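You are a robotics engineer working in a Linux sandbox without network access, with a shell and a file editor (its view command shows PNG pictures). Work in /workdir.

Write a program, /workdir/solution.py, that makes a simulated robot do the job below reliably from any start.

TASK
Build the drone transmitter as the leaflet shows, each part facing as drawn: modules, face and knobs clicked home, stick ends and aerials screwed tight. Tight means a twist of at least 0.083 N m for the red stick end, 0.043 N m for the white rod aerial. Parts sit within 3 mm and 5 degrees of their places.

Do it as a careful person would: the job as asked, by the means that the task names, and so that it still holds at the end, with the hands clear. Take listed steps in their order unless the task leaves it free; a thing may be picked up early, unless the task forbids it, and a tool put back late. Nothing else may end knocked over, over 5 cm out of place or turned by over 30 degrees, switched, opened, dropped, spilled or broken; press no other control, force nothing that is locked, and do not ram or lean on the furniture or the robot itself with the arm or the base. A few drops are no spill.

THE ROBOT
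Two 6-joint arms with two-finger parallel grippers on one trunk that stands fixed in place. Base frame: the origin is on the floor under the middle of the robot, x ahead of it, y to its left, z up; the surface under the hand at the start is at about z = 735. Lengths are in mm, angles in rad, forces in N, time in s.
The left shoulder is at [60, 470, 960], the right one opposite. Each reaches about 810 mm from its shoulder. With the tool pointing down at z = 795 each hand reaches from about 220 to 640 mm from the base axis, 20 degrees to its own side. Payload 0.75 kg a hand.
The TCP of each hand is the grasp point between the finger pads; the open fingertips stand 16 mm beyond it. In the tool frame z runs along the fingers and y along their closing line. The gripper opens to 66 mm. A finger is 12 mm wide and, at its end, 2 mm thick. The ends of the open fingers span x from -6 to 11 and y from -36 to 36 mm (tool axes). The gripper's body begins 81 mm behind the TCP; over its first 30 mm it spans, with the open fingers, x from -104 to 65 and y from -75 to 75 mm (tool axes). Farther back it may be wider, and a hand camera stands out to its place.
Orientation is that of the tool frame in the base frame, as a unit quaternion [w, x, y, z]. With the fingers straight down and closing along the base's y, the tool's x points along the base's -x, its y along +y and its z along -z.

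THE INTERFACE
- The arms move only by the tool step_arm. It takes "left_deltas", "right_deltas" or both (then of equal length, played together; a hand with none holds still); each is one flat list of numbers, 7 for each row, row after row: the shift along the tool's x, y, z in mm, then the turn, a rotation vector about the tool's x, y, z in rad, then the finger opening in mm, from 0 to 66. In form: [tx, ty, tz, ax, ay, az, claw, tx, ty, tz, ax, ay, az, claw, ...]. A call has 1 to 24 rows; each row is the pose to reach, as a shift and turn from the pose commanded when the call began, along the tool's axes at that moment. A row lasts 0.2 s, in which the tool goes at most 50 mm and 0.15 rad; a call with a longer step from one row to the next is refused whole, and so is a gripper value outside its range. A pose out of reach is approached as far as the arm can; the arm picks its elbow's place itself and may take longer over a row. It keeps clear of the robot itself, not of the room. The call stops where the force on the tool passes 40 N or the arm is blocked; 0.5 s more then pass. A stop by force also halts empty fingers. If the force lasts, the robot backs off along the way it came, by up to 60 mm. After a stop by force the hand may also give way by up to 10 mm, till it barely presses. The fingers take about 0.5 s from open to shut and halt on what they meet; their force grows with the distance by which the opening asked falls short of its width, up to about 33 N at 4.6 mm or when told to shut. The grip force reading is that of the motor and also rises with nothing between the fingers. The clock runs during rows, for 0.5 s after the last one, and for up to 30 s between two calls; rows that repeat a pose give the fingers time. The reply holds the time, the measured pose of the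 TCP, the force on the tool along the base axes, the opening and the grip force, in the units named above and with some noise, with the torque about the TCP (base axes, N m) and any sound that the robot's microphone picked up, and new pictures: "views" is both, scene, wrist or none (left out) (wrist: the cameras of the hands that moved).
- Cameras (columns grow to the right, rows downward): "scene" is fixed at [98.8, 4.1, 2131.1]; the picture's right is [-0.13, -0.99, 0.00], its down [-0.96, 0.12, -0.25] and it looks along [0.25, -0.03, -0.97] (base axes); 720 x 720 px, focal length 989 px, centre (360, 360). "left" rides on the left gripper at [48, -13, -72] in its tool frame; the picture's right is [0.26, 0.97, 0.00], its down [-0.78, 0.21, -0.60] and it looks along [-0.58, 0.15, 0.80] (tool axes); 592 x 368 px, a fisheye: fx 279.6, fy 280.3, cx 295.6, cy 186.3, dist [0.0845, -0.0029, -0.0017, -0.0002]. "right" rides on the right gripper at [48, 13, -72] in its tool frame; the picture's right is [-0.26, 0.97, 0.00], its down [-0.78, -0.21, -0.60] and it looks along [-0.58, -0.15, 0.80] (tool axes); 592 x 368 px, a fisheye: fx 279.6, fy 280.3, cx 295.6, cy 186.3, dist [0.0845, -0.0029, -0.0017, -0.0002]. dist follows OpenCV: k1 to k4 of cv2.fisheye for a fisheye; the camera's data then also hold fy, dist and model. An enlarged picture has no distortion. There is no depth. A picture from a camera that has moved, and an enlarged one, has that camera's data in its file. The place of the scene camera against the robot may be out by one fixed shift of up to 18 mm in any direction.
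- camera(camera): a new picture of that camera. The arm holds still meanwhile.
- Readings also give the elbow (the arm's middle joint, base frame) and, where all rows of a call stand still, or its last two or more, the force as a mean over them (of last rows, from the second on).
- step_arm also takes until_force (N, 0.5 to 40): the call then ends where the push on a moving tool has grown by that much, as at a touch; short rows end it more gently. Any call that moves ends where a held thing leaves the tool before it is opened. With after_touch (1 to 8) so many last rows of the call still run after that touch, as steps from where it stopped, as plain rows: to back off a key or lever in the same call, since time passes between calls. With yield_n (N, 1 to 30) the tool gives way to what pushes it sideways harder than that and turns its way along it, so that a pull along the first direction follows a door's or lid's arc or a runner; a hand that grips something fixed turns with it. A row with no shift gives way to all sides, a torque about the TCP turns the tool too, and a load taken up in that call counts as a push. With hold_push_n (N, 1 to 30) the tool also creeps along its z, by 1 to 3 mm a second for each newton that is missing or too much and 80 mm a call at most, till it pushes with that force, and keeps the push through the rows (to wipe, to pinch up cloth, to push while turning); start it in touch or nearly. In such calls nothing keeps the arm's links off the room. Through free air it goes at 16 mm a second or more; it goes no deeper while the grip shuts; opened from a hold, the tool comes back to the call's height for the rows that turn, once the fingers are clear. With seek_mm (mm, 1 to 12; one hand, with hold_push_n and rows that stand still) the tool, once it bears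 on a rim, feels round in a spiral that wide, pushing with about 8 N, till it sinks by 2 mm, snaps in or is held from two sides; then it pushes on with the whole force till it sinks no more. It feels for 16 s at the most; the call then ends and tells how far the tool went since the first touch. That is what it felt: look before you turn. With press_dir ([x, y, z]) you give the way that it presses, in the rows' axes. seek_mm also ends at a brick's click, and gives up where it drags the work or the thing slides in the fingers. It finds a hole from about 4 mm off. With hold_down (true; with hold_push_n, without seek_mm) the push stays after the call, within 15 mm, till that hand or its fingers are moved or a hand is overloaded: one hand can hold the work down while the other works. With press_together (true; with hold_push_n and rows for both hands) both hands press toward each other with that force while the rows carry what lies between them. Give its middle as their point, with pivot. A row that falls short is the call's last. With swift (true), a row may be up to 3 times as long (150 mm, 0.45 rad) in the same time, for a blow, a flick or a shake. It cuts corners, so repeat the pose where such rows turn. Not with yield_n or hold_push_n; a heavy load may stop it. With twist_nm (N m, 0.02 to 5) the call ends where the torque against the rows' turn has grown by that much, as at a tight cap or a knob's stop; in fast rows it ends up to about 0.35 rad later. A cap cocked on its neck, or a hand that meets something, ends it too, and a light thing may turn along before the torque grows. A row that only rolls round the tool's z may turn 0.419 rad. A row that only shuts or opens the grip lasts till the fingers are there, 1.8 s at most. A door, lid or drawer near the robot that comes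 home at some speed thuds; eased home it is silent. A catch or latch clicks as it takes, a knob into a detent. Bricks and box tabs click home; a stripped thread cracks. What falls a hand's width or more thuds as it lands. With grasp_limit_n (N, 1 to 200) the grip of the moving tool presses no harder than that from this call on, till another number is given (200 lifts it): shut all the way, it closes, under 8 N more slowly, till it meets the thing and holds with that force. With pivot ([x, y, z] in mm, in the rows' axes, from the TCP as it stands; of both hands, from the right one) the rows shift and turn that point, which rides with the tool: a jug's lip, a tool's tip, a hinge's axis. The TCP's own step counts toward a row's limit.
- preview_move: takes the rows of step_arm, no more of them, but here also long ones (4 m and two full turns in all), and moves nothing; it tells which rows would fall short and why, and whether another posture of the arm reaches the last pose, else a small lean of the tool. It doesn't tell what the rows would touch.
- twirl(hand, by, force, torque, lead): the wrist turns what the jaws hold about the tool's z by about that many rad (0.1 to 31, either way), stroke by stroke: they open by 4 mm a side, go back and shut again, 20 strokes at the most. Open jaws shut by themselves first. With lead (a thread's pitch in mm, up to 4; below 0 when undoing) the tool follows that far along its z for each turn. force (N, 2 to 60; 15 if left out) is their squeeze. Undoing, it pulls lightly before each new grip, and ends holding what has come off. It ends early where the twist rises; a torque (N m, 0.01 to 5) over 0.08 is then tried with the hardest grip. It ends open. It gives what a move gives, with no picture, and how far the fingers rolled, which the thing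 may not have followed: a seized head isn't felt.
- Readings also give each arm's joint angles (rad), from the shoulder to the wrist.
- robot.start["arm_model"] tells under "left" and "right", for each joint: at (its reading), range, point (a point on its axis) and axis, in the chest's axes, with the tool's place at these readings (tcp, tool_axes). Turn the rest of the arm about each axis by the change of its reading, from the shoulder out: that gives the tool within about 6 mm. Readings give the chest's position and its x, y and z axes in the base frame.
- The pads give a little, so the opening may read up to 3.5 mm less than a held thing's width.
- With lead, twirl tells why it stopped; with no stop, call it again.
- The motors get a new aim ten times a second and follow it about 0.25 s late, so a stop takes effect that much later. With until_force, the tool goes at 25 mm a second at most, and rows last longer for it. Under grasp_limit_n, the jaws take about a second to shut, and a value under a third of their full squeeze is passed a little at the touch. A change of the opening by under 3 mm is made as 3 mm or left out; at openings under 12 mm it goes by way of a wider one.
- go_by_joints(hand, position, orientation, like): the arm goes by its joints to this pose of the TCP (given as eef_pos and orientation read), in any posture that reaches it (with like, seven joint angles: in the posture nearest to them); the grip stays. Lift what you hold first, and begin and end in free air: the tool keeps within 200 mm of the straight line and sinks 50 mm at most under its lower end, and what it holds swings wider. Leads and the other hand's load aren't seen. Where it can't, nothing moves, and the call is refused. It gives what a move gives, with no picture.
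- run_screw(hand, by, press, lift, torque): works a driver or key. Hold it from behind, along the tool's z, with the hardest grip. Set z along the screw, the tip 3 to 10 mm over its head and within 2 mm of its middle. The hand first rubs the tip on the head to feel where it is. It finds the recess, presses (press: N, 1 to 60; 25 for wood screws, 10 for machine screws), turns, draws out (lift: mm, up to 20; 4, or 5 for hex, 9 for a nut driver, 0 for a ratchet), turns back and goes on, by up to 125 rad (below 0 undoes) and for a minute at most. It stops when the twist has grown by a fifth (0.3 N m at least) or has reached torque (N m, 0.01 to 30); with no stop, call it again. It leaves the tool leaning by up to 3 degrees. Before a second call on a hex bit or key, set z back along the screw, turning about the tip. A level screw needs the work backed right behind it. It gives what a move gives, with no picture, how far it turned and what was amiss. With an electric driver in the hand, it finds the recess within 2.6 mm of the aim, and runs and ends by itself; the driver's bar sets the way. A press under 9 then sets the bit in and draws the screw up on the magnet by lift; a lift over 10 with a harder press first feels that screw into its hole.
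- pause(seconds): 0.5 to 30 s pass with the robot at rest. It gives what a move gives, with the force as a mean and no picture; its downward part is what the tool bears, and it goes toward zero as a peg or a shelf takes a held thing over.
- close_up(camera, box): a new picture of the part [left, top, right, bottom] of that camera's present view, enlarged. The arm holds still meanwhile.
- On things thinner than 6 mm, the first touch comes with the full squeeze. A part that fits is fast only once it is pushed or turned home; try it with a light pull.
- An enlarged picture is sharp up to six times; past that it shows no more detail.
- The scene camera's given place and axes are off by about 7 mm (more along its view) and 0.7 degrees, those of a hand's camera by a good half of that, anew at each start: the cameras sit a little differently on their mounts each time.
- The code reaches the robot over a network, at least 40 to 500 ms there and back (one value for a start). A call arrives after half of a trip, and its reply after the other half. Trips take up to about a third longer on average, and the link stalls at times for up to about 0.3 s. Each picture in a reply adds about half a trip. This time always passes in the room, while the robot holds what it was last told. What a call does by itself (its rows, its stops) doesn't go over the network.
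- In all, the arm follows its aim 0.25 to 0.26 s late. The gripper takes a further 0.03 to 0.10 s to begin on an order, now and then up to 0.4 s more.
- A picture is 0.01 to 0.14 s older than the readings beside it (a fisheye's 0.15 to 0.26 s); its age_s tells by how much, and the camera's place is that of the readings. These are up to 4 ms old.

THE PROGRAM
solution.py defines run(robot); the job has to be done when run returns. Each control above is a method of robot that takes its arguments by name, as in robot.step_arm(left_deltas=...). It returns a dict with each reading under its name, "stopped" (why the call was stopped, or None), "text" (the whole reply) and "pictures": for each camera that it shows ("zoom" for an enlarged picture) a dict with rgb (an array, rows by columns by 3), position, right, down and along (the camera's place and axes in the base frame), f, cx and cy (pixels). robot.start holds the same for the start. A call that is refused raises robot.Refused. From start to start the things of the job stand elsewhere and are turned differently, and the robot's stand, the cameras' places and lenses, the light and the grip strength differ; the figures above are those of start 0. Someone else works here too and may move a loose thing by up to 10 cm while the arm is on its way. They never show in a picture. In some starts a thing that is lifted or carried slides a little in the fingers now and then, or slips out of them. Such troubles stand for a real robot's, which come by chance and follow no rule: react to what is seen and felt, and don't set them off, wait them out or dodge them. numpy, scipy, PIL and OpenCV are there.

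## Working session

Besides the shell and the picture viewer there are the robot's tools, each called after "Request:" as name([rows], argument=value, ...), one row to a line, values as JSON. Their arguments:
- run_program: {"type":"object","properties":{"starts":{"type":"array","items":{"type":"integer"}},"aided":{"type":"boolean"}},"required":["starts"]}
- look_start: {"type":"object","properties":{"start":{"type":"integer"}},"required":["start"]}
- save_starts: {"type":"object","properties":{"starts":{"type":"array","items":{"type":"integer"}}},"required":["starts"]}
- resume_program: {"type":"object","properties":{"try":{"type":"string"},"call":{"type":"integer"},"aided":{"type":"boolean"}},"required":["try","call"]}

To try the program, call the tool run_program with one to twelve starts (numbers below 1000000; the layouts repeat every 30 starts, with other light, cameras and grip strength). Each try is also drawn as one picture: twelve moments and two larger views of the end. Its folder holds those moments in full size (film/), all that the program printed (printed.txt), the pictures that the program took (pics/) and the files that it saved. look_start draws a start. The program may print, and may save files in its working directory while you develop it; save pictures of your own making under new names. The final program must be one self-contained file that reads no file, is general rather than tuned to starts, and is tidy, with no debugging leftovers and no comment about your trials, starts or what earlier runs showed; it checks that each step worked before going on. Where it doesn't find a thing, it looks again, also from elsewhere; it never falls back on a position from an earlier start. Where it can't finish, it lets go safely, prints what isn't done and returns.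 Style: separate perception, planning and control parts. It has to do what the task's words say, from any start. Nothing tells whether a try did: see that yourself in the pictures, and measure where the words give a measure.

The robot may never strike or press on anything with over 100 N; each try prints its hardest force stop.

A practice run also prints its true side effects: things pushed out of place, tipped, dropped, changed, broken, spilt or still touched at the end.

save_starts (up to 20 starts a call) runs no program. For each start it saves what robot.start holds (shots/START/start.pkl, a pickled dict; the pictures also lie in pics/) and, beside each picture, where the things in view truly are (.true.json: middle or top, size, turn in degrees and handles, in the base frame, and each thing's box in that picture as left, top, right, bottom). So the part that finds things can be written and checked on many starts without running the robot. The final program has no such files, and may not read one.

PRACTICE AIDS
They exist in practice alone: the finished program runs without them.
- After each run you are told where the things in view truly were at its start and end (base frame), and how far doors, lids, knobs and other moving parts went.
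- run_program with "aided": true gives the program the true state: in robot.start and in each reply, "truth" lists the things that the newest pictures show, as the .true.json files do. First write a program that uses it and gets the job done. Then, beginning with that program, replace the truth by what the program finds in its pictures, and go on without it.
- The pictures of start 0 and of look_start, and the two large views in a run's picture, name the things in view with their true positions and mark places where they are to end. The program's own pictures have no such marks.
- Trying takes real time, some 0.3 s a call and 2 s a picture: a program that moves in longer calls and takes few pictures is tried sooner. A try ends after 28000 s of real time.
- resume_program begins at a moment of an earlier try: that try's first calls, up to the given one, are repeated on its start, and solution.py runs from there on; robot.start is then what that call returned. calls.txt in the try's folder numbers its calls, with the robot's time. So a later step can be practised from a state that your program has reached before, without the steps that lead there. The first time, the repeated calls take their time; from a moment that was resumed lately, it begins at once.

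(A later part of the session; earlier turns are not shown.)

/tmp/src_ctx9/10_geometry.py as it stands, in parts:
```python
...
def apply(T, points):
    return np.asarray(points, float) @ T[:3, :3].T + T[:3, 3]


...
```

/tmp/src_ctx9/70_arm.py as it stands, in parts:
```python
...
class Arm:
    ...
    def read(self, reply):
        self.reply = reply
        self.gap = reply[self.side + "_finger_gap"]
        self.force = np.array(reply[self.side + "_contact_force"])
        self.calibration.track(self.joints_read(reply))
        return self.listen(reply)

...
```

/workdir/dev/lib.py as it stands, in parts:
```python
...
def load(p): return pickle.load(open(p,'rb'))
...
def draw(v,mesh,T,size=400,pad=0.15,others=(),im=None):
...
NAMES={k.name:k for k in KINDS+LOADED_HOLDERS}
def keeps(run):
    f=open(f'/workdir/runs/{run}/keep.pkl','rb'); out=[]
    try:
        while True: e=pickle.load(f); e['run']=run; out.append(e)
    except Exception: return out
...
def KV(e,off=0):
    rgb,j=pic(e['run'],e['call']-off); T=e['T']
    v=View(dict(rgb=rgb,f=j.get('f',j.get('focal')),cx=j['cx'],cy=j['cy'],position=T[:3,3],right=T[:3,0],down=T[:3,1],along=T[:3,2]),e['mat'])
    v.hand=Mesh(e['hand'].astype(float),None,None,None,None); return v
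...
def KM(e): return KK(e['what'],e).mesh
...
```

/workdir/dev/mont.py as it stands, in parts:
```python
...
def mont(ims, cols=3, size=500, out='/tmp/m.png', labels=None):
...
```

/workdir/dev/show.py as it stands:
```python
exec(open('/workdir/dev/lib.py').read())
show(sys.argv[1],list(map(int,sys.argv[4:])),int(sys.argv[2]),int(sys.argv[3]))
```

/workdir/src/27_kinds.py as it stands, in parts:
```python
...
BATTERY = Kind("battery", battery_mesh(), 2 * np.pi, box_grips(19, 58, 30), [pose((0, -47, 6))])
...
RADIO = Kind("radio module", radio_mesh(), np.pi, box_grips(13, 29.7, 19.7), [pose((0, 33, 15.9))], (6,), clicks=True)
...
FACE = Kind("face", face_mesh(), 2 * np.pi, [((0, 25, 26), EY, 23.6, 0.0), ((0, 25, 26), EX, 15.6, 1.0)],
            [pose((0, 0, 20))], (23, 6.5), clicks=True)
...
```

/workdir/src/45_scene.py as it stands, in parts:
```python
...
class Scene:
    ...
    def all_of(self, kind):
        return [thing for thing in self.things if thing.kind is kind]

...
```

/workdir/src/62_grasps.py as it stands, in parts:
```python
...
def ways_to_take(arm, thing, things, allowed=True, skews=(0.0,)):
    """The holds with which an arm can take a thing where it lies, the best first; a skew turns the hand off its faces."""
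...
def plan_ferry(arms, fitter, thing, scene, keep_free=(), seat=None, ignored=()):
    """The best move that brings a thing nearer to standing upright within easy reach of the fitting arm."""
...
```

Request:
run_program(starts=[1,4,6,8,11,13,16,19])

```text
start 1: the program ran to its end; ended at 304 s after 200 calls; force stops 0; side effects: none; picture: runs/039_start1/film.png
truly, at the start (base frame, mm): grey transmitter base middle [513.0, -116.0, 749.0], turned 38.0 degrees; green transmitter board middle [543.0, 370.0, 743.0], turned -74.0 degrees; teal transmitter battery middle [365.0, 193.0, 747.0], turned -105.0 degrees; control stick unit middle [510.0, 98.0, 762.0], turned -161.0 degrees; orange toggle switch unit middle [323.0, 54.0, 761.0], turned -162.0 degrees; silver vibration motor middle [423.0, 354.0, 748.0], turned -155.0 degrees; control stick unit middle [614.0, 57.0, 762.0], turned -167.0 degrees; orange toggle switch unit middle [328.0, -86.0, 761.0], turned 97.0 degrees; silver vibration motor middle [450.0, 46.0, 748.0], turned 32.0 degrees; blue display module middle [642.0, 240.0, 744.0], turned 129.0 degrees; silver radio module middle [345.0, 4.0, 744.0], turned -174.0 degrees; cream transmitter face middle [532.0, -380.0, 751.0], turned 103.0 degrees; red stick end middle [371.0, 40.0, 741.0], turned -25.0 degrees; yellow-topped knob middle [394.0, -301.0, 742.0], turned -176.0 degrees; white rod aerial middle [379.0, -373.0, 793.0], turned -121.0 degrees; red stick end middle [304.0, -171.0, 741.0], turned 172.0 degrees
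truly, at the end (base frame, mm): grey transmitter base middle [423.0, -215.0, 749.0], turned 39.0 degrees; green transmitter board middle [543.0, 370.0, 743.0], turned -74.0 degrees; teal transmitter battery middle [516.0, -283.0, 762.0], turned 90.0 degrees; control stick unit middle [510.0, 98.0, 762.0], turned -161.0 degrees; orange toggle switch unit middle [323.0, 54.0, 761.0], turned -162.0 degrees; silver vibration motor middle [423.0, 354.0, 748.0], turned -155.0 degrees; control stick unit middle [614.0, 57.0, 762.0], turned -167.0 degrees; orange toggle switch unit middle [328.0, -86.0, 761.0], turned 97.0 degrees; silver vibration motor middle [450.0, 46.0, 748.0], turned 32.0 degrees; blue display module middle [642.0, 240.0, 744.0], turned 129.0 degrees; silver radio module middle [345.0, 4.0, 744.0], turned -174.0 degrees; cream transmitter face middle [532.0, -382.0, 751.0], turned 103.0 degrees; red stick end middle [371.0, 40.0, 741.0], turned -25.0 degrees; yellow-topped knob middle [419.0, -498.0, 742.0], turned -178.0 degrees; white rod aerial middle [379.0, -373.0, 793.0], turned -121.0 degrees; red stick end middle [304.0, -171.0, 741.0], turned 172.0 degrees
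stuck the battery cannot be taken

start 4: the program ran to its end; ended at 1834 s after 1176 calls; force stops 0; side effects: none; picture: runs/039_start4/film.png
truly, at the start (base frame, mm): grey transmitter base middle [521.0, -138.0, 749.0], turned -88.0 degrees; green transmitter board middle [481.0, 14.0, 743.0], turned -88.0 degrees; teal transmitter battery middle [385.0, 137.0, 747.0], turned -104.0 degrees; control stick unit middle [390.0, -20.0, 762.0], turned 12.0 degrees; orange toggle switch unit middle [504.0, 206.0, 761.0], turned -60.0 degrees; silver vibration motor middle [620.0, 44.0, 748.0], turned 115.0 degrees; control stick unit middle [305.0, 139.0, 762.0], turned -28.0 degrees; orange toggle switch unit middle [318.0, -54.0, 761.0], turned -77.0 degrees; silver vibration motor middle [372.0, -112.0, 748.0], turned -168.0 degrees; blue display module middle [326.0, 245.0, 744.0], turned -122.0 degrees; silver radio module middle [573.0, 59.0, 744.0], turned -56.0 degrees; cream transmitter face middle [492.0, -362.0, 751.0], turned -111.0 degrees; red stick end middle [447.0, 102.0, 741.0], turned -55.0 degrees; yellow-topped knob middle [244.0, -35.0, 742.0], turned -152.0 degrees; white rod aerial middle [299.0, -393.0, 793.0], turned -113.0 degrees; red stick end middle [371.0, -533.0, 741.0], turned -37.0 degrees
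truly, at the end (base frame, mm): grey transmitter base middle [389.0, -181.0, 749.0], turned -91.0 degrees; green transmitter board middle [392.0, -180.0, 749.0], turned -91.0 degrees; teal transmitter battery middle [332.0, -179.0, 753.0], turned -91.0 degrees; control stick unit middle [388.0, -128.0, 768.0], turned 89.0 degrees; orange toggle switch unit middle [415.0, -237.0, 764.0], turned -91.0 degrees; silver vibration motor middle [337.0, -123.0, 754.0], turned 24.0 degrees; control stick unit middle [385.0, -232.0, 768.0], turned -91.0 degrees; orange toggle switch unit middle [431.0, -125.0, 767.0], turned -91.0 degrees; silver vibration motor middle [335.0, -235.0, 754.0], turned 44.0 degrees; blue display module middle [374.0, -180.0, 760.0], turned -91.0 degrees; silver radio module middle [411.0, -181.0, 759.0], turned -91.0 degrees; cream transmitter face middle [443.0, -251.0, 774.0], turned -109.0 degrees; red stick end middle [447.0, 102.0, 741.0], turned -55.0 degrees; yellow-topped knob middle [244.0, -35.0, 742.0], turned -152.0 degrees; white rod aerial middle [299.0, -393.0, 793.0], turned -113.0 degrees; red stick end middle [371.0, -533.0, 741.0], turned -37.0 degrees
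stuck the face cannot be taken

start 6: the program ran to its end; ended at 671 s after 453 calls; force stops 0; side effects: none; picture: runs/039_start6/film.png
truly, at the start (base frame, mm): grey transmitter base middle [472.0, -120.0, 749.0], turned 80.0 degrees; green transmitter board middle [502.0, 53.0, 743.0], turned 91.0 degrees; teal transmitter battery middle [331.0, -90.0, 747.0], turned -139.0 degrees; control stick unit middle [600.0, 277.0, 762.0], turned 43.0 degrees; orange toggle switch unit middle [452.0, 347.0, 761.0], turned 21.0 degrees; silver vibration motor middle [285.0, 46.0, 748.0], turned 14.0 degrees; control stick unit middle [335.0, -14.0, 762.0], turned 175.0 degrees; orange toggle switch unit middle [565.0, 4.0, 761.0], turned 101.0 degrees; silver vibration motor middle [581.0, 82.0, 748.0], turned -115.0 degrees; blue display module middle [456.0, 149.0, 744.0], turned 54.0 degrees; silver radio module middle [399.0, 240.0, 744.0], turned 146.0 degrees; cream transmitter face middle [551.0, -457.0, 751.0], turned 95.0 degrees; red stick end middle [437.0, 70.0, 741.0], turned -124.0 degrees; yellow-topped knob middle [642.0, -106.0, 742.0], turned 68.0 degrees; white rod aerial middle [373.0, -333.0, 793.0], turned -125.0 degrees; red stick end middle [338.0, 41.0, 741.0], turned -78.0 degrees
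truly, at the end (base frame, mm): grey transmitter base middle [437.0, -201.0, 749.0], turned 125.0 degrees; green transmitter board middle [434.0, -203.0, 749.0], turned 125.0 degrees; teal transmitter battery middle [485.0, -167.0, 753.0], turned 125.0 degrees; control stick unit middle [600.0, 277.0, 762.0], turned 43.0 degrees; orange toggle switch unit middle [452.0, 347.0, 761.0], turned 21.0 degrees; silver vibration motor middle [285.0, 46.0, 748.0], turned 14.0 degrees; control stick unit middle [335.0, -14.0, 762.0], turned 175.0 degrees; orange toggle switch unit middle [565.0, 4.0, 761.0], turned 101.0 degrees; silver vibration motor middle [581.0, 82.0, 748.0], turned -115.0 degrees; blue display module middle [456.0, 149.0, 744.0], turned 54.0 degrees; silver radio module middle [407.0, -154.0, 751.0], turned -145.0 degrees; cream transmitter face middle [551.0, -457.0, 751.0], turned 95.0 degrees; red stick end middle [437.0, 70.0, 741.0], turned -124.0 degrees; yellow-topped knob middle [642.0, -106.0, 742.0], turned 68.0 degrees; white rod aerial middle [373.0, -333.0, 793.0], turned -125.0 degrees; red stick end middle [338.0, 41.0, 741.0], turned -78.0 degrees
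stuck the radio module cannot be taken

start 8: the program ran to its end; ended at 611 s after 416 calls; force stops 0; side effects: none; picture: runs/039_start8/film.png
truly, at the start (base frame, mm): grey transmitter base middle [510.0, -37.0, 749.0], turned 176.0 degrees; green transmitter board middle [585.0, 220.0, 743.0], turned 61.0 degrees; teal transmitter battery middle [319.0, 42.0, 747.0], turned -30.0 degrees; control stick unit middle [358.0, 116.0, 762.0], turned -111.0 degrees; orange toggle switch unit middle [283.0, 233.0, 761.0], turned -86.0 degrees; silver vibration motor middle [527.0, 136.0, 748.0], turned 103.0 degrees; control stick unit middle [322.0, 366.0, 762.0], turned 0.0 degrees; orange toggle switch unit middle [466.0, 335.0, 761.0], turned 168.0 degrees; silver vibration motor middle [329.0, 263.0, 748.0], turned 173.0 degrees; blue display module middle [623.0, 376.0, 744.0], turned 164.0 degrees; silver radio module middle [370.0, 179.0, 744.0], turned 32.0 degrees; cream transmitter face middle [543.0, -290.0, 751.0], turned -8.0 degrees; red stick end middle [378.0, -457.0, 741.0], turned -48.0 degrees; yellow-topped knob middle [452.0, 77.0, 742.0], turned -45.0 degrees; white rod aerial middle [307.0, -292.0, 793.0], turned -114.0 degrees; red stick end middle [381.0, -294.0, 741.0], turned -164.0 degrees
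truly, at the end (base frame, mm): grey transmitter base middle [379.0, -171.0, 749.0], turned -123.0 degrees; green transmitter board middle [382.0, -173.0, 749.0], turned -123.0 degrees; teal transmitter battery middle [331.0, -139.0, 753.0], turned -123.0 degrees; control stick unit middle [358.0, 116.0, 762.0], turned -111.0 degrees; orange toggle switch unit middle [283.0, 233.0, 761.0], turned -86.0 degrees; silver vibration motor middle [527.0, 136.0, 748.0], turned 103.0 degrees; control stick unit middle [322.0, 366.0, 762.0], turned 0.0 degrees; orange toggle switch unit middle [466.0, 335.0, 761.0], turned 168.0 degrees; silver vibration motor middle [329.0, 263.0, 748.0], turned 173.0 degrees; blue display module middle [623.0, 376.0, 744.0], turned 164.0 degrees; silver radio module middle [392.0, -130.0, 750.0], turned 53.0 degrees; cream transmitter face middle [543.0, -290.0, 751.0], turned -8.0 degrees; red stick end middle [378.0, -457.0, 741.0], turned -48.0 degrees; yellow-topped knob middle [452.0, 77.0, 742.0], turned -45.0 degrees; white rod aerial middle [307.0, -292.0, 793.0], turned -114.0 degrees; red stick end middle [381.0, -294.0, 741.0], turned -164.0 degrees
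stuck the radio module cannot be taken

start 11: the program ran to its end; ended at 1552 s after 1116 calls; force stops 0; side effects: none; picture: runs/039_start11/film.png
truly, at the start (base frame, mm): grey transmitter base middle [581.0, -23.0, 749.0], turned 3.0 degrees; green transmitter board middle [654.0, 274.0, 743.0], turned 169.0 degrees; teal transmitter battery middle [441.0, 149.0, 747.0], turned 99.0 degrees; control stick unit middle [568.0, 109.0, 762.0], turned -9.0 degrees; orange toggle switch unit middle [305.0, 220.0, 761.0], turned 128.0 degrees; silver vibration motor middle [497.0, 316.0, 748.0], turned 104.0 degrees; control stick unit middle [362.0, 243.0, 762.0], turned 11.0 degrees; orange toggle switch unit middle [536.0, 190.0, 761.0], turned -133.0 degrees; silver vibration motor middle [452.0, 87.0, 748.0], turned -69.0 degrees; blue display module middle [485.0, 370.0, 744.0], turned 58.0 degrees; silver radio module middle [542.0, 349.0, 744.0], turned -75.0 degrees; cream transmitter face middle [377.0, -95.0, 751.0], turned 85.0 degrees; red stick end middle [385.0, 296.0, 741.0], turned 146.0 degrees; yellow-topped knob middle [341.0, -297.0, 742.0], turned 114.0 degrees; white rod aerial middle [465.0, -266.0, 793.0], turned -124.0 degrees; red stick end middle [352.0, -235.0, 741.0], turned 97.0 degrees
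truly, at the end (base frame, mm): grey transmitter base middle [383.0, -155.0, 749.0], turned 18.0 degrees; green transmitter board middle [382.0, -151.0, 749.0], turned 18.0 degrees; teal transmitter battery middle [401.0, -209.0, 753.0], turned 18.0 degrees; control stick unit middle [568.0, 109.0, 762.0], turned -9.0 degrees; orange toggle switch unit middle [305.0, 220.0, 761.0], turned 128.0 degrees; silver vibration motor middle [347.0, -223.0, 754.0], turned 137.0 degrees; control stick unit middle [318.0, 22.0, 762.0], turned 0.0 degrees; orange toggle switch unit middle [536.0, 190.0, 761.0], turned -133.0 degrees; silver vibration motor middle [317.0, -174.0, 754.0], turned -97.0 degrees; blue display module middle [388.0, -168.0, 760.0], turned 18.0 degrees; silver radio module middle [377.0, -133.0, 759.0], turned -162.0 degrees; cream transmitter face middle [477.0, -457.0, 751.0], turned 60.0 degrees; red stick end middle [385.0, 296.0, 741.0], turned 146.0 degrees; yellow-topped knob middle [364.0, -18.0, 743.0], turned 139.0 degrees; white rod aerial middle [465.0, -266.0, 793.0], turned -124.0 degrees; red stick end middle [577.0, -536.0, 741.0], turned 150.0 degrees
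stuck the motor cannot be taken

start 13: the program ran to its end; ended at 499 s after 346 calls; force stops 0; side effects: none; picture: runs/039_start13/film.png
truly, at the start (base frame, mm): grey transmitter base middle [467.0, -116.0, 749.0], turned -94.0 degrees; green transmitter board middle [283.0, -139.0, 743.0], turned 67.0 degrees; teal transmitter battery middle [476.0, 206.0, 747.0], turned 36.0 degrees; control stick unit middle [415.0, 78.0, 762.0], turned -13.0 degrees; orange toggle switch unit middle [343.0, -13.0, 761.0], turned -5.0 degrees; silver vibration motor middle [548.0, 62.0, 748.0], turned -177.0 degrees; control stick unit middle [296.0, 93.0, 762.0], turned -172.0 degrees; orange toggle switch unit middle [303.0, -19.0, 761.0], turned 149.0 degrees; silver vibration motor middle [315.0, 193.0, 748.0], turned 152.0 degrees; blue display module middle [628.0, -55.0, 744.0], turned -162.0 degrees; silver radio module middle [477.0, 94.0, 744.0], turned 16.0 degrees; cream transmitter face middle [534.0, -374.0, 751.0], turned -179.0 degrees; red stick end middle [246.0, -69.0, 741.0], turned 105.0 degrees; yellow-topped knob middle [467.0, -254.0, 742.0], turned -31.0 degrees; white rod aerial middle [391.0, -453.0, 793.0], turned -95.0 degrees; red stick end middle [339.0, -231.0, 741.0], turned -106.0 degrees
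truly, at the end (base frame, mm): grey transmitter base middle [409.0, -199.0, 749.0], turned -109.0 degrees; green transmitter board middle [283.0, -139.0, 743.0], turned 67.0 degrees; teal transmitter battery middle [519.0, -536.0, 750.0], turned 0.0 degrees; control stick unit middle [415.0, 78.0, 762.0], turned -13.0 degrees; orange toggle switch unit middle [343.0, -13.0, 761.0], turned -5.0 degrees; silver vibration motor middle [548.0, 62.0, 748.0], turned -177.0 degrees; control stick unit middle [296.0, 93.0, 762.0], turned -172.0 degrees; orange toggle switch unit middle [303.0, -19.0, 761.0], turned 149.0 degrees; silver vibration motor middle [315.0, 193.0, 748.0], turned 152.0 degrees; blue display module middle [628.0, -55.0, 744.0], turned -162.0 degrees; silver radio module middle [477.0, 94.0, 744.0], turned 16.0 degrees; cream transmitter face middle [534.0, -374.0, 751.0], turned -179.0 degrees; red stick end middle [246.0, -69.0, 741.0], turned 105.0 degrees; yellow-topped knob middle [377.0, -357.0, 742.0], turned -1.0 degrees; white rod aerial middle [391.0, -453.0, 793.0], turned -95.0 degrees; red stick end middle [356.0, -619.0, 741.0], turned -120.0 degrees
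stuck the battery lies otherwise

start 16: the program ran to its end; ended at 448 s after 355 calls; force stops 0; side effects: none; picture: runs/039_start16/film.png
truly, at the start (base frame, mm): grey transmitter base middle [360.0, -46.0, 749.0], turned 13.0 degrees; green transmitter board middle [274.0, 328.0, 743.0], turned -174.0 degrees; teal transmitter battery middle [521.0, -63.0, 747.0], turned 59.0 degrees; control stick unit middle [491.0, 240.0, 762.0], turned 171.0 degrees; orange toggle switch unit middle [416.0, 223.0, 761.0], turned -89.0 degrees; silver vibration motor middle [411.0, 264.0, 748.0], turned 175.0 degrees; control stick unit middle [514.0, 37.0, 762.0], turned 43.0 degrees; orange toggle switch unit middle [480.0, 461.0, 761.0], turned 110.0 degrees; silver vibration motor middle [353.0, 412.0, 748.0], turned -124.0 degrees; blue display module middle [607.0, 316.0, 744.0], turned -22.0 degrees; silver radio module middle [354.0, 234.0, 744.0], turned 37.0 degrees; cream transmitter face middle [563.0, -213.0, 751.0], turned -89.0 degrees; red stick end middle [406.0, -235.0, 741.0], turned -113.0 degrees; yellow-topped knob middle [533.0, -412.0, 742.0], turned 3.0 degrees; white rod aerial middle [284.0, -299.0, 793.0], turned -104.0 degrees; red stick end middle [361.0, 150.0, 741.0], turned 105.0 degrees
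truly, at the end (base frame, mm): grey transmitter base middle [327.0, -118.0, 749.0], turned -1.0 degrees; green transmitter board middle [327.0, -115.0, 749.0], turned -1.0 degrees; teal transmitter battery middle [326.0, -175.0, 753.0], turned -1.0 degrees; control stick unit middle [491.0, 240.0, 762.0], turned 171.0 degrees; orange toggle switch unit middle [416.0, 223.0, 761.0], turned -89.0 degrees; silver vibration motor middle [411.0, 264.0, 748.0], turned 175.0 degrees; control stick unit middle [514.0, 37.0, 762.0], turned 43.0 degrees; silver vibration motor middle [353.0, 412.0, 748.0], turned -124.0 degrees; blue display module middle [607.0, 316.0, 744.0], turned -22.0 degrees; silver radio module middle [323.0, -71.0, 755.0], turned -4.0 degrees; cream transmitter face middle [563.0, -213.0, 751.0], turned -89.0 degrees; red stick end middle [406.0, -235.0, 741.0], turned -113.0 degrees; yellow-topped knob middle [533.0, -412.0, 742.0], turned 3.0 degrees; white rod aerial middle [284.0, -299.0, 793.0], turned -104.0 degrees; red stick end middle [361.0, 150.0, 741.0], turned 105.0 degrees; yellow-topped knob middle [325.0, -233.0, 742.0], turned -39.0 degrees
stuck the radio module cannot be taken

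start 19: the program ran to its end; ended at 360 s after 241 calls; force stops 0; side effects: none; picture: runs/039_start19/film.png
truly, at the start (base frame, mm): grey transmitter base middle [478.0, -85.0, 749.0], turned -87.0 degrees; green transmitter board middle [403.0, 116.0, 743.0], turned -112.0 degrees; teal transmitter battery middle [392.0, 277.0, 747.0], turned 30.0 degrees; control stick unit middle [650.0, 296.0, 762.0], turned -70.0 degrees; orange toggle switch unit middle [466.0, 245.0, 761.0], turned 75.0 degrees; silver vibration motor middle [580.0, 265.0, 748.0], turned -154.0 degrees; control stick unit middle [620.0, 68.0, 762.0], turned -69.0 degrees; orange toggle switch unit middle [529.0, 218.0, 761.0], turned -103.0 degrees; silver vibration motor middle [294.0, -34.0, 748.0], turned 27.0 degrees; blue display module middle [606.0, -74.0, 744.0], turned -121.0 degrees; silver radio module middle [409.0, 334.0, 744.0], turned 22.0 degrees; cream transmitter face middle [593.0, -310.0, 751.0], turned -114.0 degrees; red stick end middle [406.0, -208.0, 741.0], turned -150.0 degrees; yellow-topped knob middle [330.0, -177.0, 742.0], turned -77.0 degrees; white rod aerial middle [438.0, -349.0, 793.0], turned -97.0 degrees; red stick end middle [614.0, -171.0, 741.0], turned -102.0 degrees
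truly, at the end (base frame, mm): grey transmitter base middle [372.0, -183.0, 749.0], turned -90.0 degrees; green transmitter board middle [403.0, 116.0, 743.0], turned -112.0 degrees; teal transmitter battery middle [305.0, -171.0, 767.0], turned -18.0 degrees; control stick unit middle [650.0, 296.0, 762.0], turned -70.0 degrees; orange toggle switch unit middle [466.0, 245.0, 761.0], turned 75.0 degrees; silver vibration motor middle [580.0, 265.0, 748.0], turned -154.0 degrees; control stick unit middle [620.0, 68.0, 762.0], turned -69.0 degrees; orange toggle switch unit middle [529.0, 218.0, 761.0], turned -103.0 degrees; silver vibration motor middle [294.0, -34.0, 748.0], turned 27.0 degrees; silver radio module middle [409.0, 334.0, 744.0], turned 22.0 degrees; cream transmitter face middle [593.0, -310.0, 751.0], turned -114.0 degrees; red stick end middle [359.0, -599.0, 741.0], turned 90.0 degrees; yellow-topped knob middle [377.0, -517.0, 742.0], turned -76.0 degrees; white rod aerial middle [438.0, -349.0, 793.0], turned -97.0 degrees; red stick end middle [614.0, -171.0, 741.0], turned -102.0 degrees; yellow-topped knob middle [450.0, -293.0, 742.0], turned 53.0 degrees
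stuck the battery cannot be taken
```

```bash
cd /workdir && python3 dev/sum.py 039 | cut -c1-1100; cat > dev/rum.py <<'E'
exec(open('/workdir/dev/lib.py').read())
ims=[];lab=[]
for run in sorted(glob.glob('/workdir/runs/%s_*'%sys.argv[1]),key=lambda p:int(p.split('start')[-1])):
    run=run.split('/')[-1]; K=keeps(run)
    for i,e in enumerate(K):
        if e['tag']!='rummage': continue
        T=e['found'][0]; kind=NAMES[e['what']]
        if T is None: continue
        j=[x for x in K[:i] if x['tag']=='judge' and np.allclose(x['found'][0],T)][-1]
        ims.append(draw(KV(j),kind.mesh,T,300,.45)); lab.append('%s %d s%.2f'%(run[9:],j['call'],j['found'][2]))
mont(ims,6,300,labels=lab)
E
python3 dev/rum.py 039
```

```text
039_start1 (0) 191:INJECT drop battery at [10.7 -31.5 70.4]; 193:battery slipped; 198:STUCK the battery cannot be taken; END 200 calls, t 304 cpu 12
039_start4 (10) 229:INJECT drop battery at [-56.7 -45.2 77.0]; 231:battery slipped; 236:rummage battery [337.5 -152.7 735.0] [476] [339.6 -135.0 761.8] [0.0 -0.0 1.0]; 272:WIGGLE; 284:INJECT forget base; 444:INJECT drop radio module at [-66.8 8.0 72.2]; 446:radio module slipped; 452:rummage radio module [400.5 -136.8 735.0] [223, 0] [378.1 -185.1 762.0] [-0.0 0.5 0.8]; 527:insp radio module s0.68 [0.1 -1.1 3.5|-1.6 -0.5 -0.3]; 624:INJECT drop motor at [-107.4 -52.5 82.2]; 626:motor slipped; 861:INJECT drop toggle switch at [-100.3 -17.4 71.6]; 863:toggle switch slipped; 1012:INJECT drop stick unit at [-161.2 7.9 65.3]; 1014:stick unit slipped; 1142:INJECT forget base; 1165:INJECT drop face at [81.9 67.9 85.7]; 1167:face slipped; 1174:rummage face [463.3 -244.8 735.0] [809, 0] [448.7 -251.4 774.4] [0.0 -0.3 0.9]; 1174:STUCK the face cannot be taken; END 1176 calls, t 1834 cpu 49
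039_start6 (2) 154:INJECT drop battery at [47.7 -29.4 73.4]; 156:battery slipped; 163:rummage battery [467.4 -151.1 735.0] [485, 687, 0] [463.3 -150.4 759.6] [0.0 0.0 1.0]; 351:INJECT drop radio module at [83.0 25.8 74.2]; 353:radio module slipped; 360:rummage radio module [394.2 -161.4 735.0] [502, 52, 0] [695.0 -185.5 751.3] [-0.2 0.6 0.8]; 377:fingers do not get around radio module; 397:arm was stopped; 427:radio module was not gripped well; 431:gone radio module; 435:rummage radio module [642.3 -230.2 735.0] [0, 0, 412] [721.0 -214.9 756.2] [-0.1 -0.3 0.9]; 442:radio module is not where it was; 450:rummage radio module [687.4 -207.9 735.0] [0, 410, 0, 0] [792.3 -169.2 745.7] [-0.3 -0.2 0.9]; 450:STUCK the radio module cannot be taken; END 453 calls, t 671 cpu 33
039_start8 (2) 116:INJECT drop battery at [-100.9 -116.8 72.3]; 118:battery slipped; 216:board is not where it was; 272:INJECT forget base; 340:INJECT drop radio module at [-31.6 -12.0 76.4]; 342:radio module slipped; 348:rummage radio module [393.0 -156.9 735.0] [0, 0] None; 404:rummage radio module [284.0 199.4 735.0] [0, 0] None; 414:rummage radio module [369.3 -342.7 735.0] [0, 0, 10, 0] [568.5 -353.5 724.2] [-0.8 0.0 -0.6]; 414:STUCK the radio module cannot be taken; END 416 calls, t 611 cpu 25
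039_start11 (5) 232:INJECT drop battery at [7.6 -22.0 71.5]; 234:battery slipped; 239:rummage battery [406.9 -208.9 735.0] [600] [422.5 -201.1 761.0] [0.2 1.0 -0.0]; 496:INJECT drop radio module at [3.3 134.9 72.7]; 498:radio module slipped; 691:INJECT drop motor at [-24.8 9.3 73.3]; 693:motor slipped; 701:rummage motor [359.9 -192.6 735.0] [0, 0, 8, 17] [347.3 -292.0 760.5] [-0.0 0.0 -1.0]; 736:motor is not where it was; 744:rummage motor [337.8 -41.3 735.0] [0, 0, 0] None; 760:gone knob; 814:rummage motor [375.6 338.0 735.0] [0, 5] [370.6 255.4 748.8] [-0.3 -0.1 -0.9]; 831:gone motor; 910:rummage motor [373.6 334.1 735.0] [0, 0, 0] None; 918:rummage motor [528.8 15.1 735.0] [0, 0, 0, 0] None; 928:rummage motor [482.7 -457.3 735.0] [0, 0, 0, 0] None; 935:rummage motor [388.5 -155.2 735.0] [0, 0, 0] None; 1004:rummage motor [475.8 245.8 735.0] [0, 0, 0, 0] None; 1012:rummage motor [477.7 180.5 735.0] [0, 0, 0, 0] None; 1020:rummage motor [297.4 140.6 735.0] [0, 0, 0, 0] None; 1032:rummage motor [482.7 -457.3 735.0] [0, 0, 265, 0] [388.5 -192.0 743.7] [-0.9 0.4 0.0]; 1113:STUCK the mo
039_start13 (0) 241:INJECT drop battery at [-84.1 -32.9 74.9]; 243:battery slipped; 255:battery lies otherwise; 264:battery lies otherwise; 311:battery lies otherwise; 319:battery lies otherwise; 327:battery lies otherwise; 336:battery lies otherwise; 344:battery lies otherwise; 344:STUCK the battery lies otherwise; END 346 calls, t 499 cpu 20
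039_start16 (2) 120:battery slipped; 142:INJECT drop battery at [62.9 -5.0 73.5]; 144:battery slipped; 149:rummage battery [375.6 -147.7 735.0] [503] [339.2 -114.5 757.0] [0.2 -0.0 1.0]; 343:INJECT drop radio module at [-5.6 58.3 81.4]; 345:radio module slipped; 353:rummage radio module [331.8 -94.9 735.0] [0, 0, 93, 36] [329.2 -70.0 749.2] [0.1 0.2 1.0]; 353:STUCK the radio module cannot be taken; END 355 calls, t 448 cpu 22
039_start19 (0) 231:INJECT drop battery at [-26.8 -34.5 68.1]; 233:battery slipped; 239:rummage battery [327.7 -168.6 735.0] [756] [310.0 -170.8 770.2] [-0.5 -0.9 -0.1]; 239:STUCK the battery cannot be taken; END 241 calls, t 360 cpu 16
```

View /tmp/m.png

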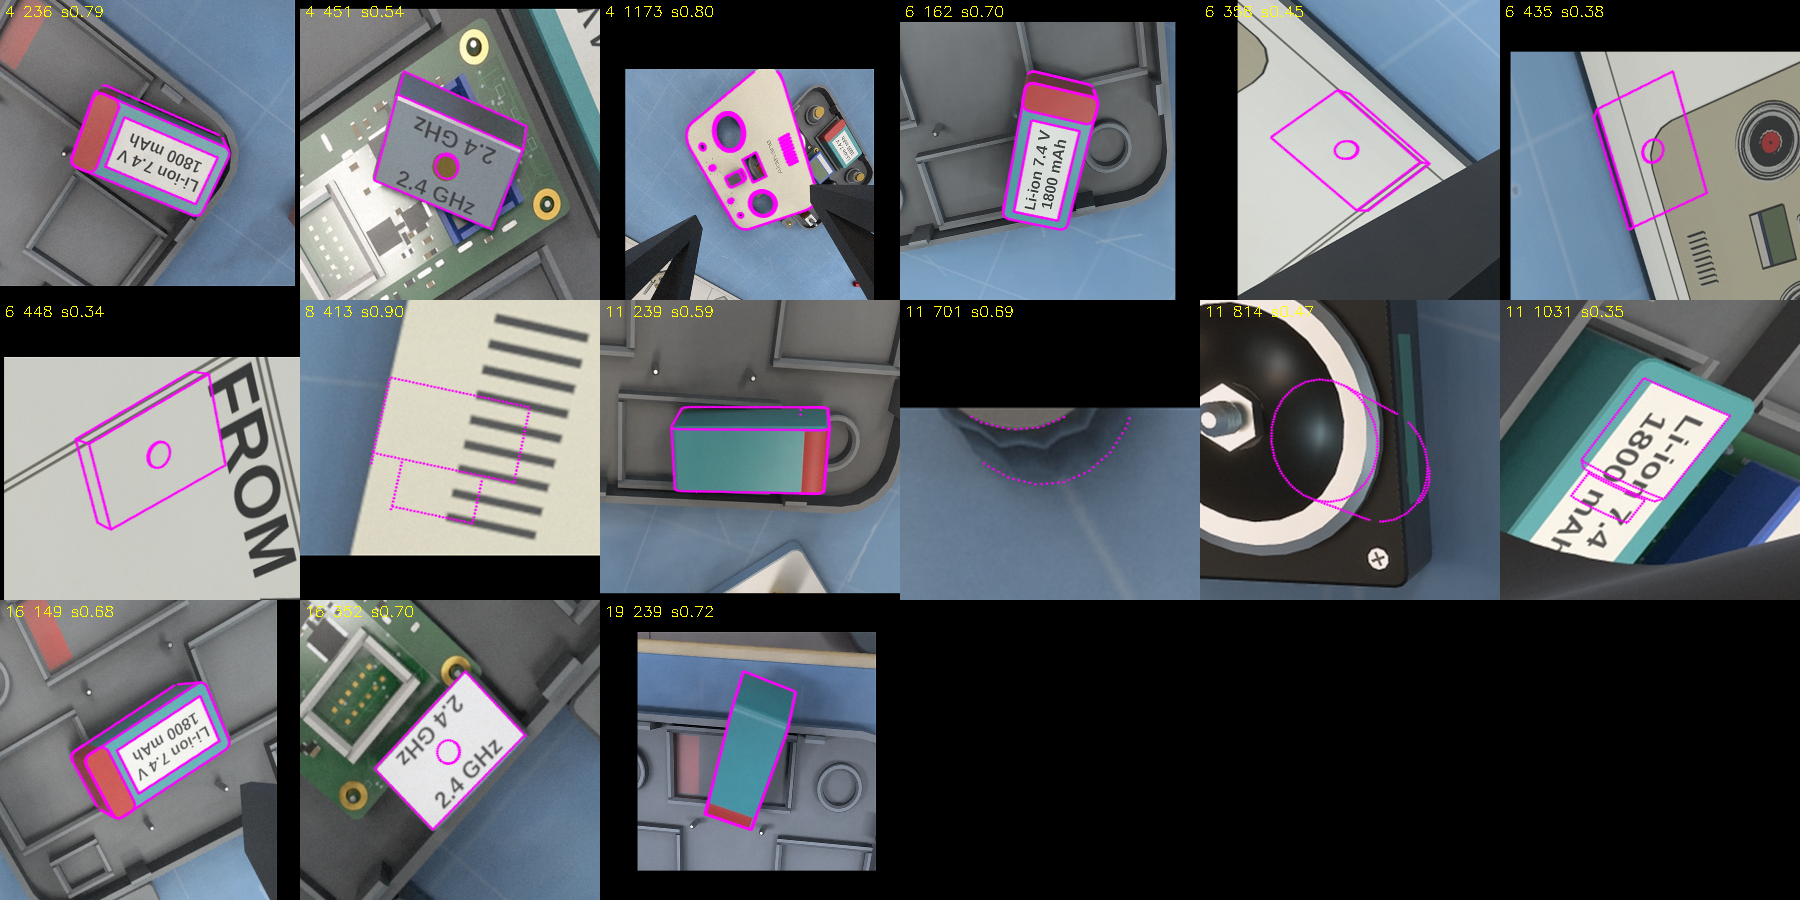

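```bash
cd /workdir && W=150 dev/lg 039_start13 2 243 270 | cut -c1-150 | head -40; W=150 dev/lg 039_start1 2 192 200 | head -12; python3 - <<'E'
exec(open('/workdir/dev/lib.py').read())
ims=[];lab=[]
for run,a,b in (('039_start13',243,270),('039_start1',192,200)):
    K=[e for e in keeps(run) if e['tag']=='judge' and a<e['call']<b]
    for e in K[:9]:
        ims.append(draw(KV(e),KM(e),e['found'][0],300,.45)); lab.append('%s %d s%.2f'%(run[9:],e['call'],e['found'][2]))
mont(ims,6,300,labels=lab)
E
```

```text
243 SETBACK the battery slipped
247   judge battery gain 1.37 support 0.63
247   judge battery gain 1.37 support 0.62
247   judge battery gain 0.82 support 0.32
247 blob [416.2 -0.5 745.0] 1737 battery [414.9 -4.8 750.0] 67.02
248 CHECKPOINT t 340 cpu 13
248 take right battery [414.9 -4.8 750.0] lean 10 cost 2.8
252   judge battery gain 1.11 support 0.44
252   judge battery gain 0.65 support 0.47
252   locate battery [-0.8 0.8 -0.1 | -0.1 -0.0 0.0]
255   judge battery gain 0.86 support 0.33
255   judge battery gain 0.47 support 0.43
255   locate battery [22.9 -9.3 1.2 | 0.9 -0.3 180.0]
255 SETBACK the battery lies otherwise
259 CHECKPOINT t 356 cpu 14
259 take right battery [415.2 -4.2 751.3] lean 9 cost 2.8
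264   judge battery gain 0.65 support 0.45
264   judge battery gain 1.06 support 0.56
264   locate battery [-22.2 8.5 -2.1 | -2.0 1.0 -179.8]
264 SETBACK the battery lies otherwise
268 CHECKPOINT t 371 cpu 15
268 take right battery [414.8 -4.8 748.9] lean 9 cost 5.2
193 SETBACK the battery slipped
197   judge battery gain 0.97 support 0.47
197   judge battery gain 0.98 support 0.42
197   judge battery gain 0.64 support 0.39
197   judge battery gain 0.66 support 0.39
197 blob [524.1 -272.4 745.0] 1040 battery [520.9 -281.4 750.2] 93.56
198 CHECKPOINT t 296 cpu 12
198 STUCK the battery cannot be taken
200 END t 304 cpu 12
```

View /tmp/m.png

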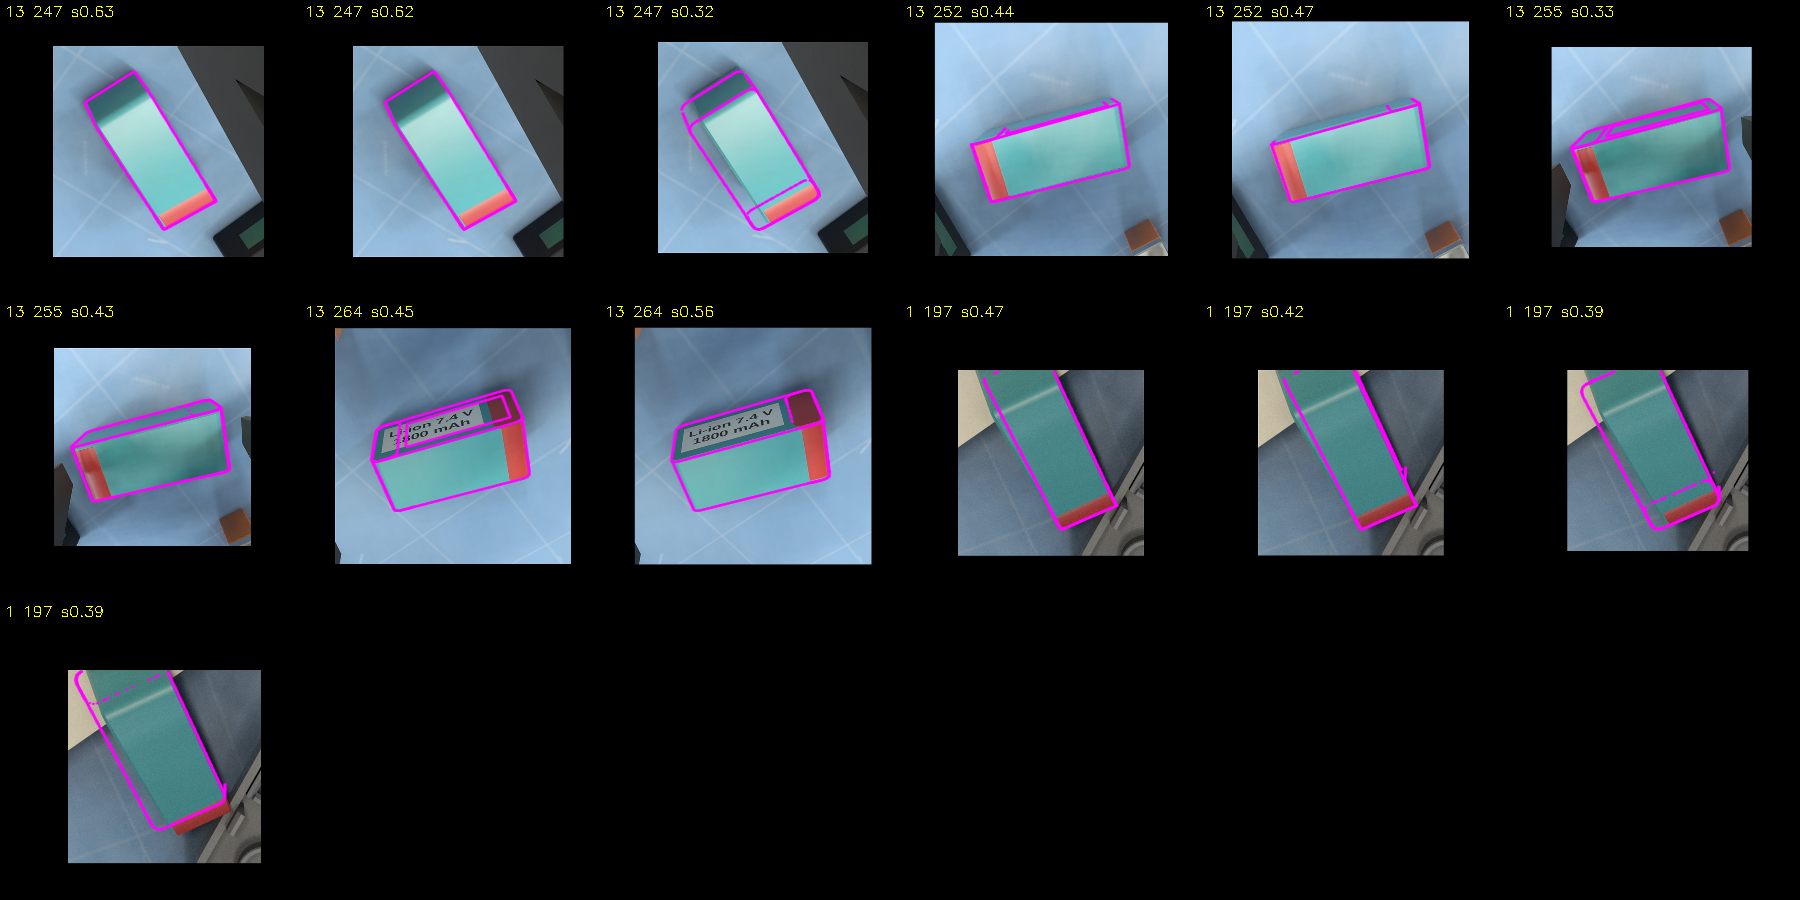

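```bash
cd /workdir && cat >> dev/lib.py <<'E'
def job_at(run,call=None):
    calls=sorted(int(p.split('ck_')[1][:-4]) for p in glob.glob(f'/workdir/runs/{run}/ck_*.pkl')); call=max(c for c in calls if call is None or c<=call)
    class U(pickle.Unpickler):
        def persistent_load(self,n): return None if n=='robot' else globals()[n[6:]] if n.startswith('class ') else NAMES[n]
    return U(open(f'/workdir/runs/{run}/ck_{call}.pkl','rb')).load()
E
cat > /tmp/t.py <<'E'
exec(open('/workdir/dev/lib.py').read())
for run,kind in (('039_start4',FACE),('039_start16',RADIO),('039_start19',BATTERY)):
    job=job_at(run); sc=job.scene; th=sc.all_of(kind)[0]; F=job.fitter
    print(run,th.middle,th.T[2,:3],'askew',th.askew,'low',apply(th.T,kind.hull)[:,2].min())
    for things in (sc.things,[th]):
        h=ways_to_take(F,th,things); print(' ',len(h.costs),h.costs[:4],h.widths[:4])
    print('  ferry',plan_ferry(job.workers,F,th,sc))
E
python3 /tmp/t.py 2>&1 | cut -c1-200 | head -30; python3 dev/show.py 039_start11 3 500 698 932 1026;  cp /tmp/m.png /tmp/m1.png; python3 dev/show.py 039_start8 3 500 346 347 348; python3 - <<'E'
import cv2,numpy as np
a,b=cv2.imread('/tmp/m1.png'),cv2.imread('/tmp/m.png'); cv2.imwrite('/tmp/m.png',np.vstack([a,b]))
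E
```

```text
039_start4 [ 448.71 -251.38  774.43] [ 0.   -0.33  0.94] askew True low 735.5707477110749
  0 [] []
  0 [] []
  ferry None
039_start16 [329.23 -70.03 749.22] [0.05 0.23 0.97] askew True low 738.8544506540813
  0 [] []
  56 [0.22 0.32 0.35 0.43] [19.7 29.7 29.7 19.7]
  ferry None
039_start19 [ 310.03 -170.85  770.16] [-0.49 -0.86 -0.12] askew True low 742.7011849342492
  0 [] []
  0 [] []
  ferry None
```

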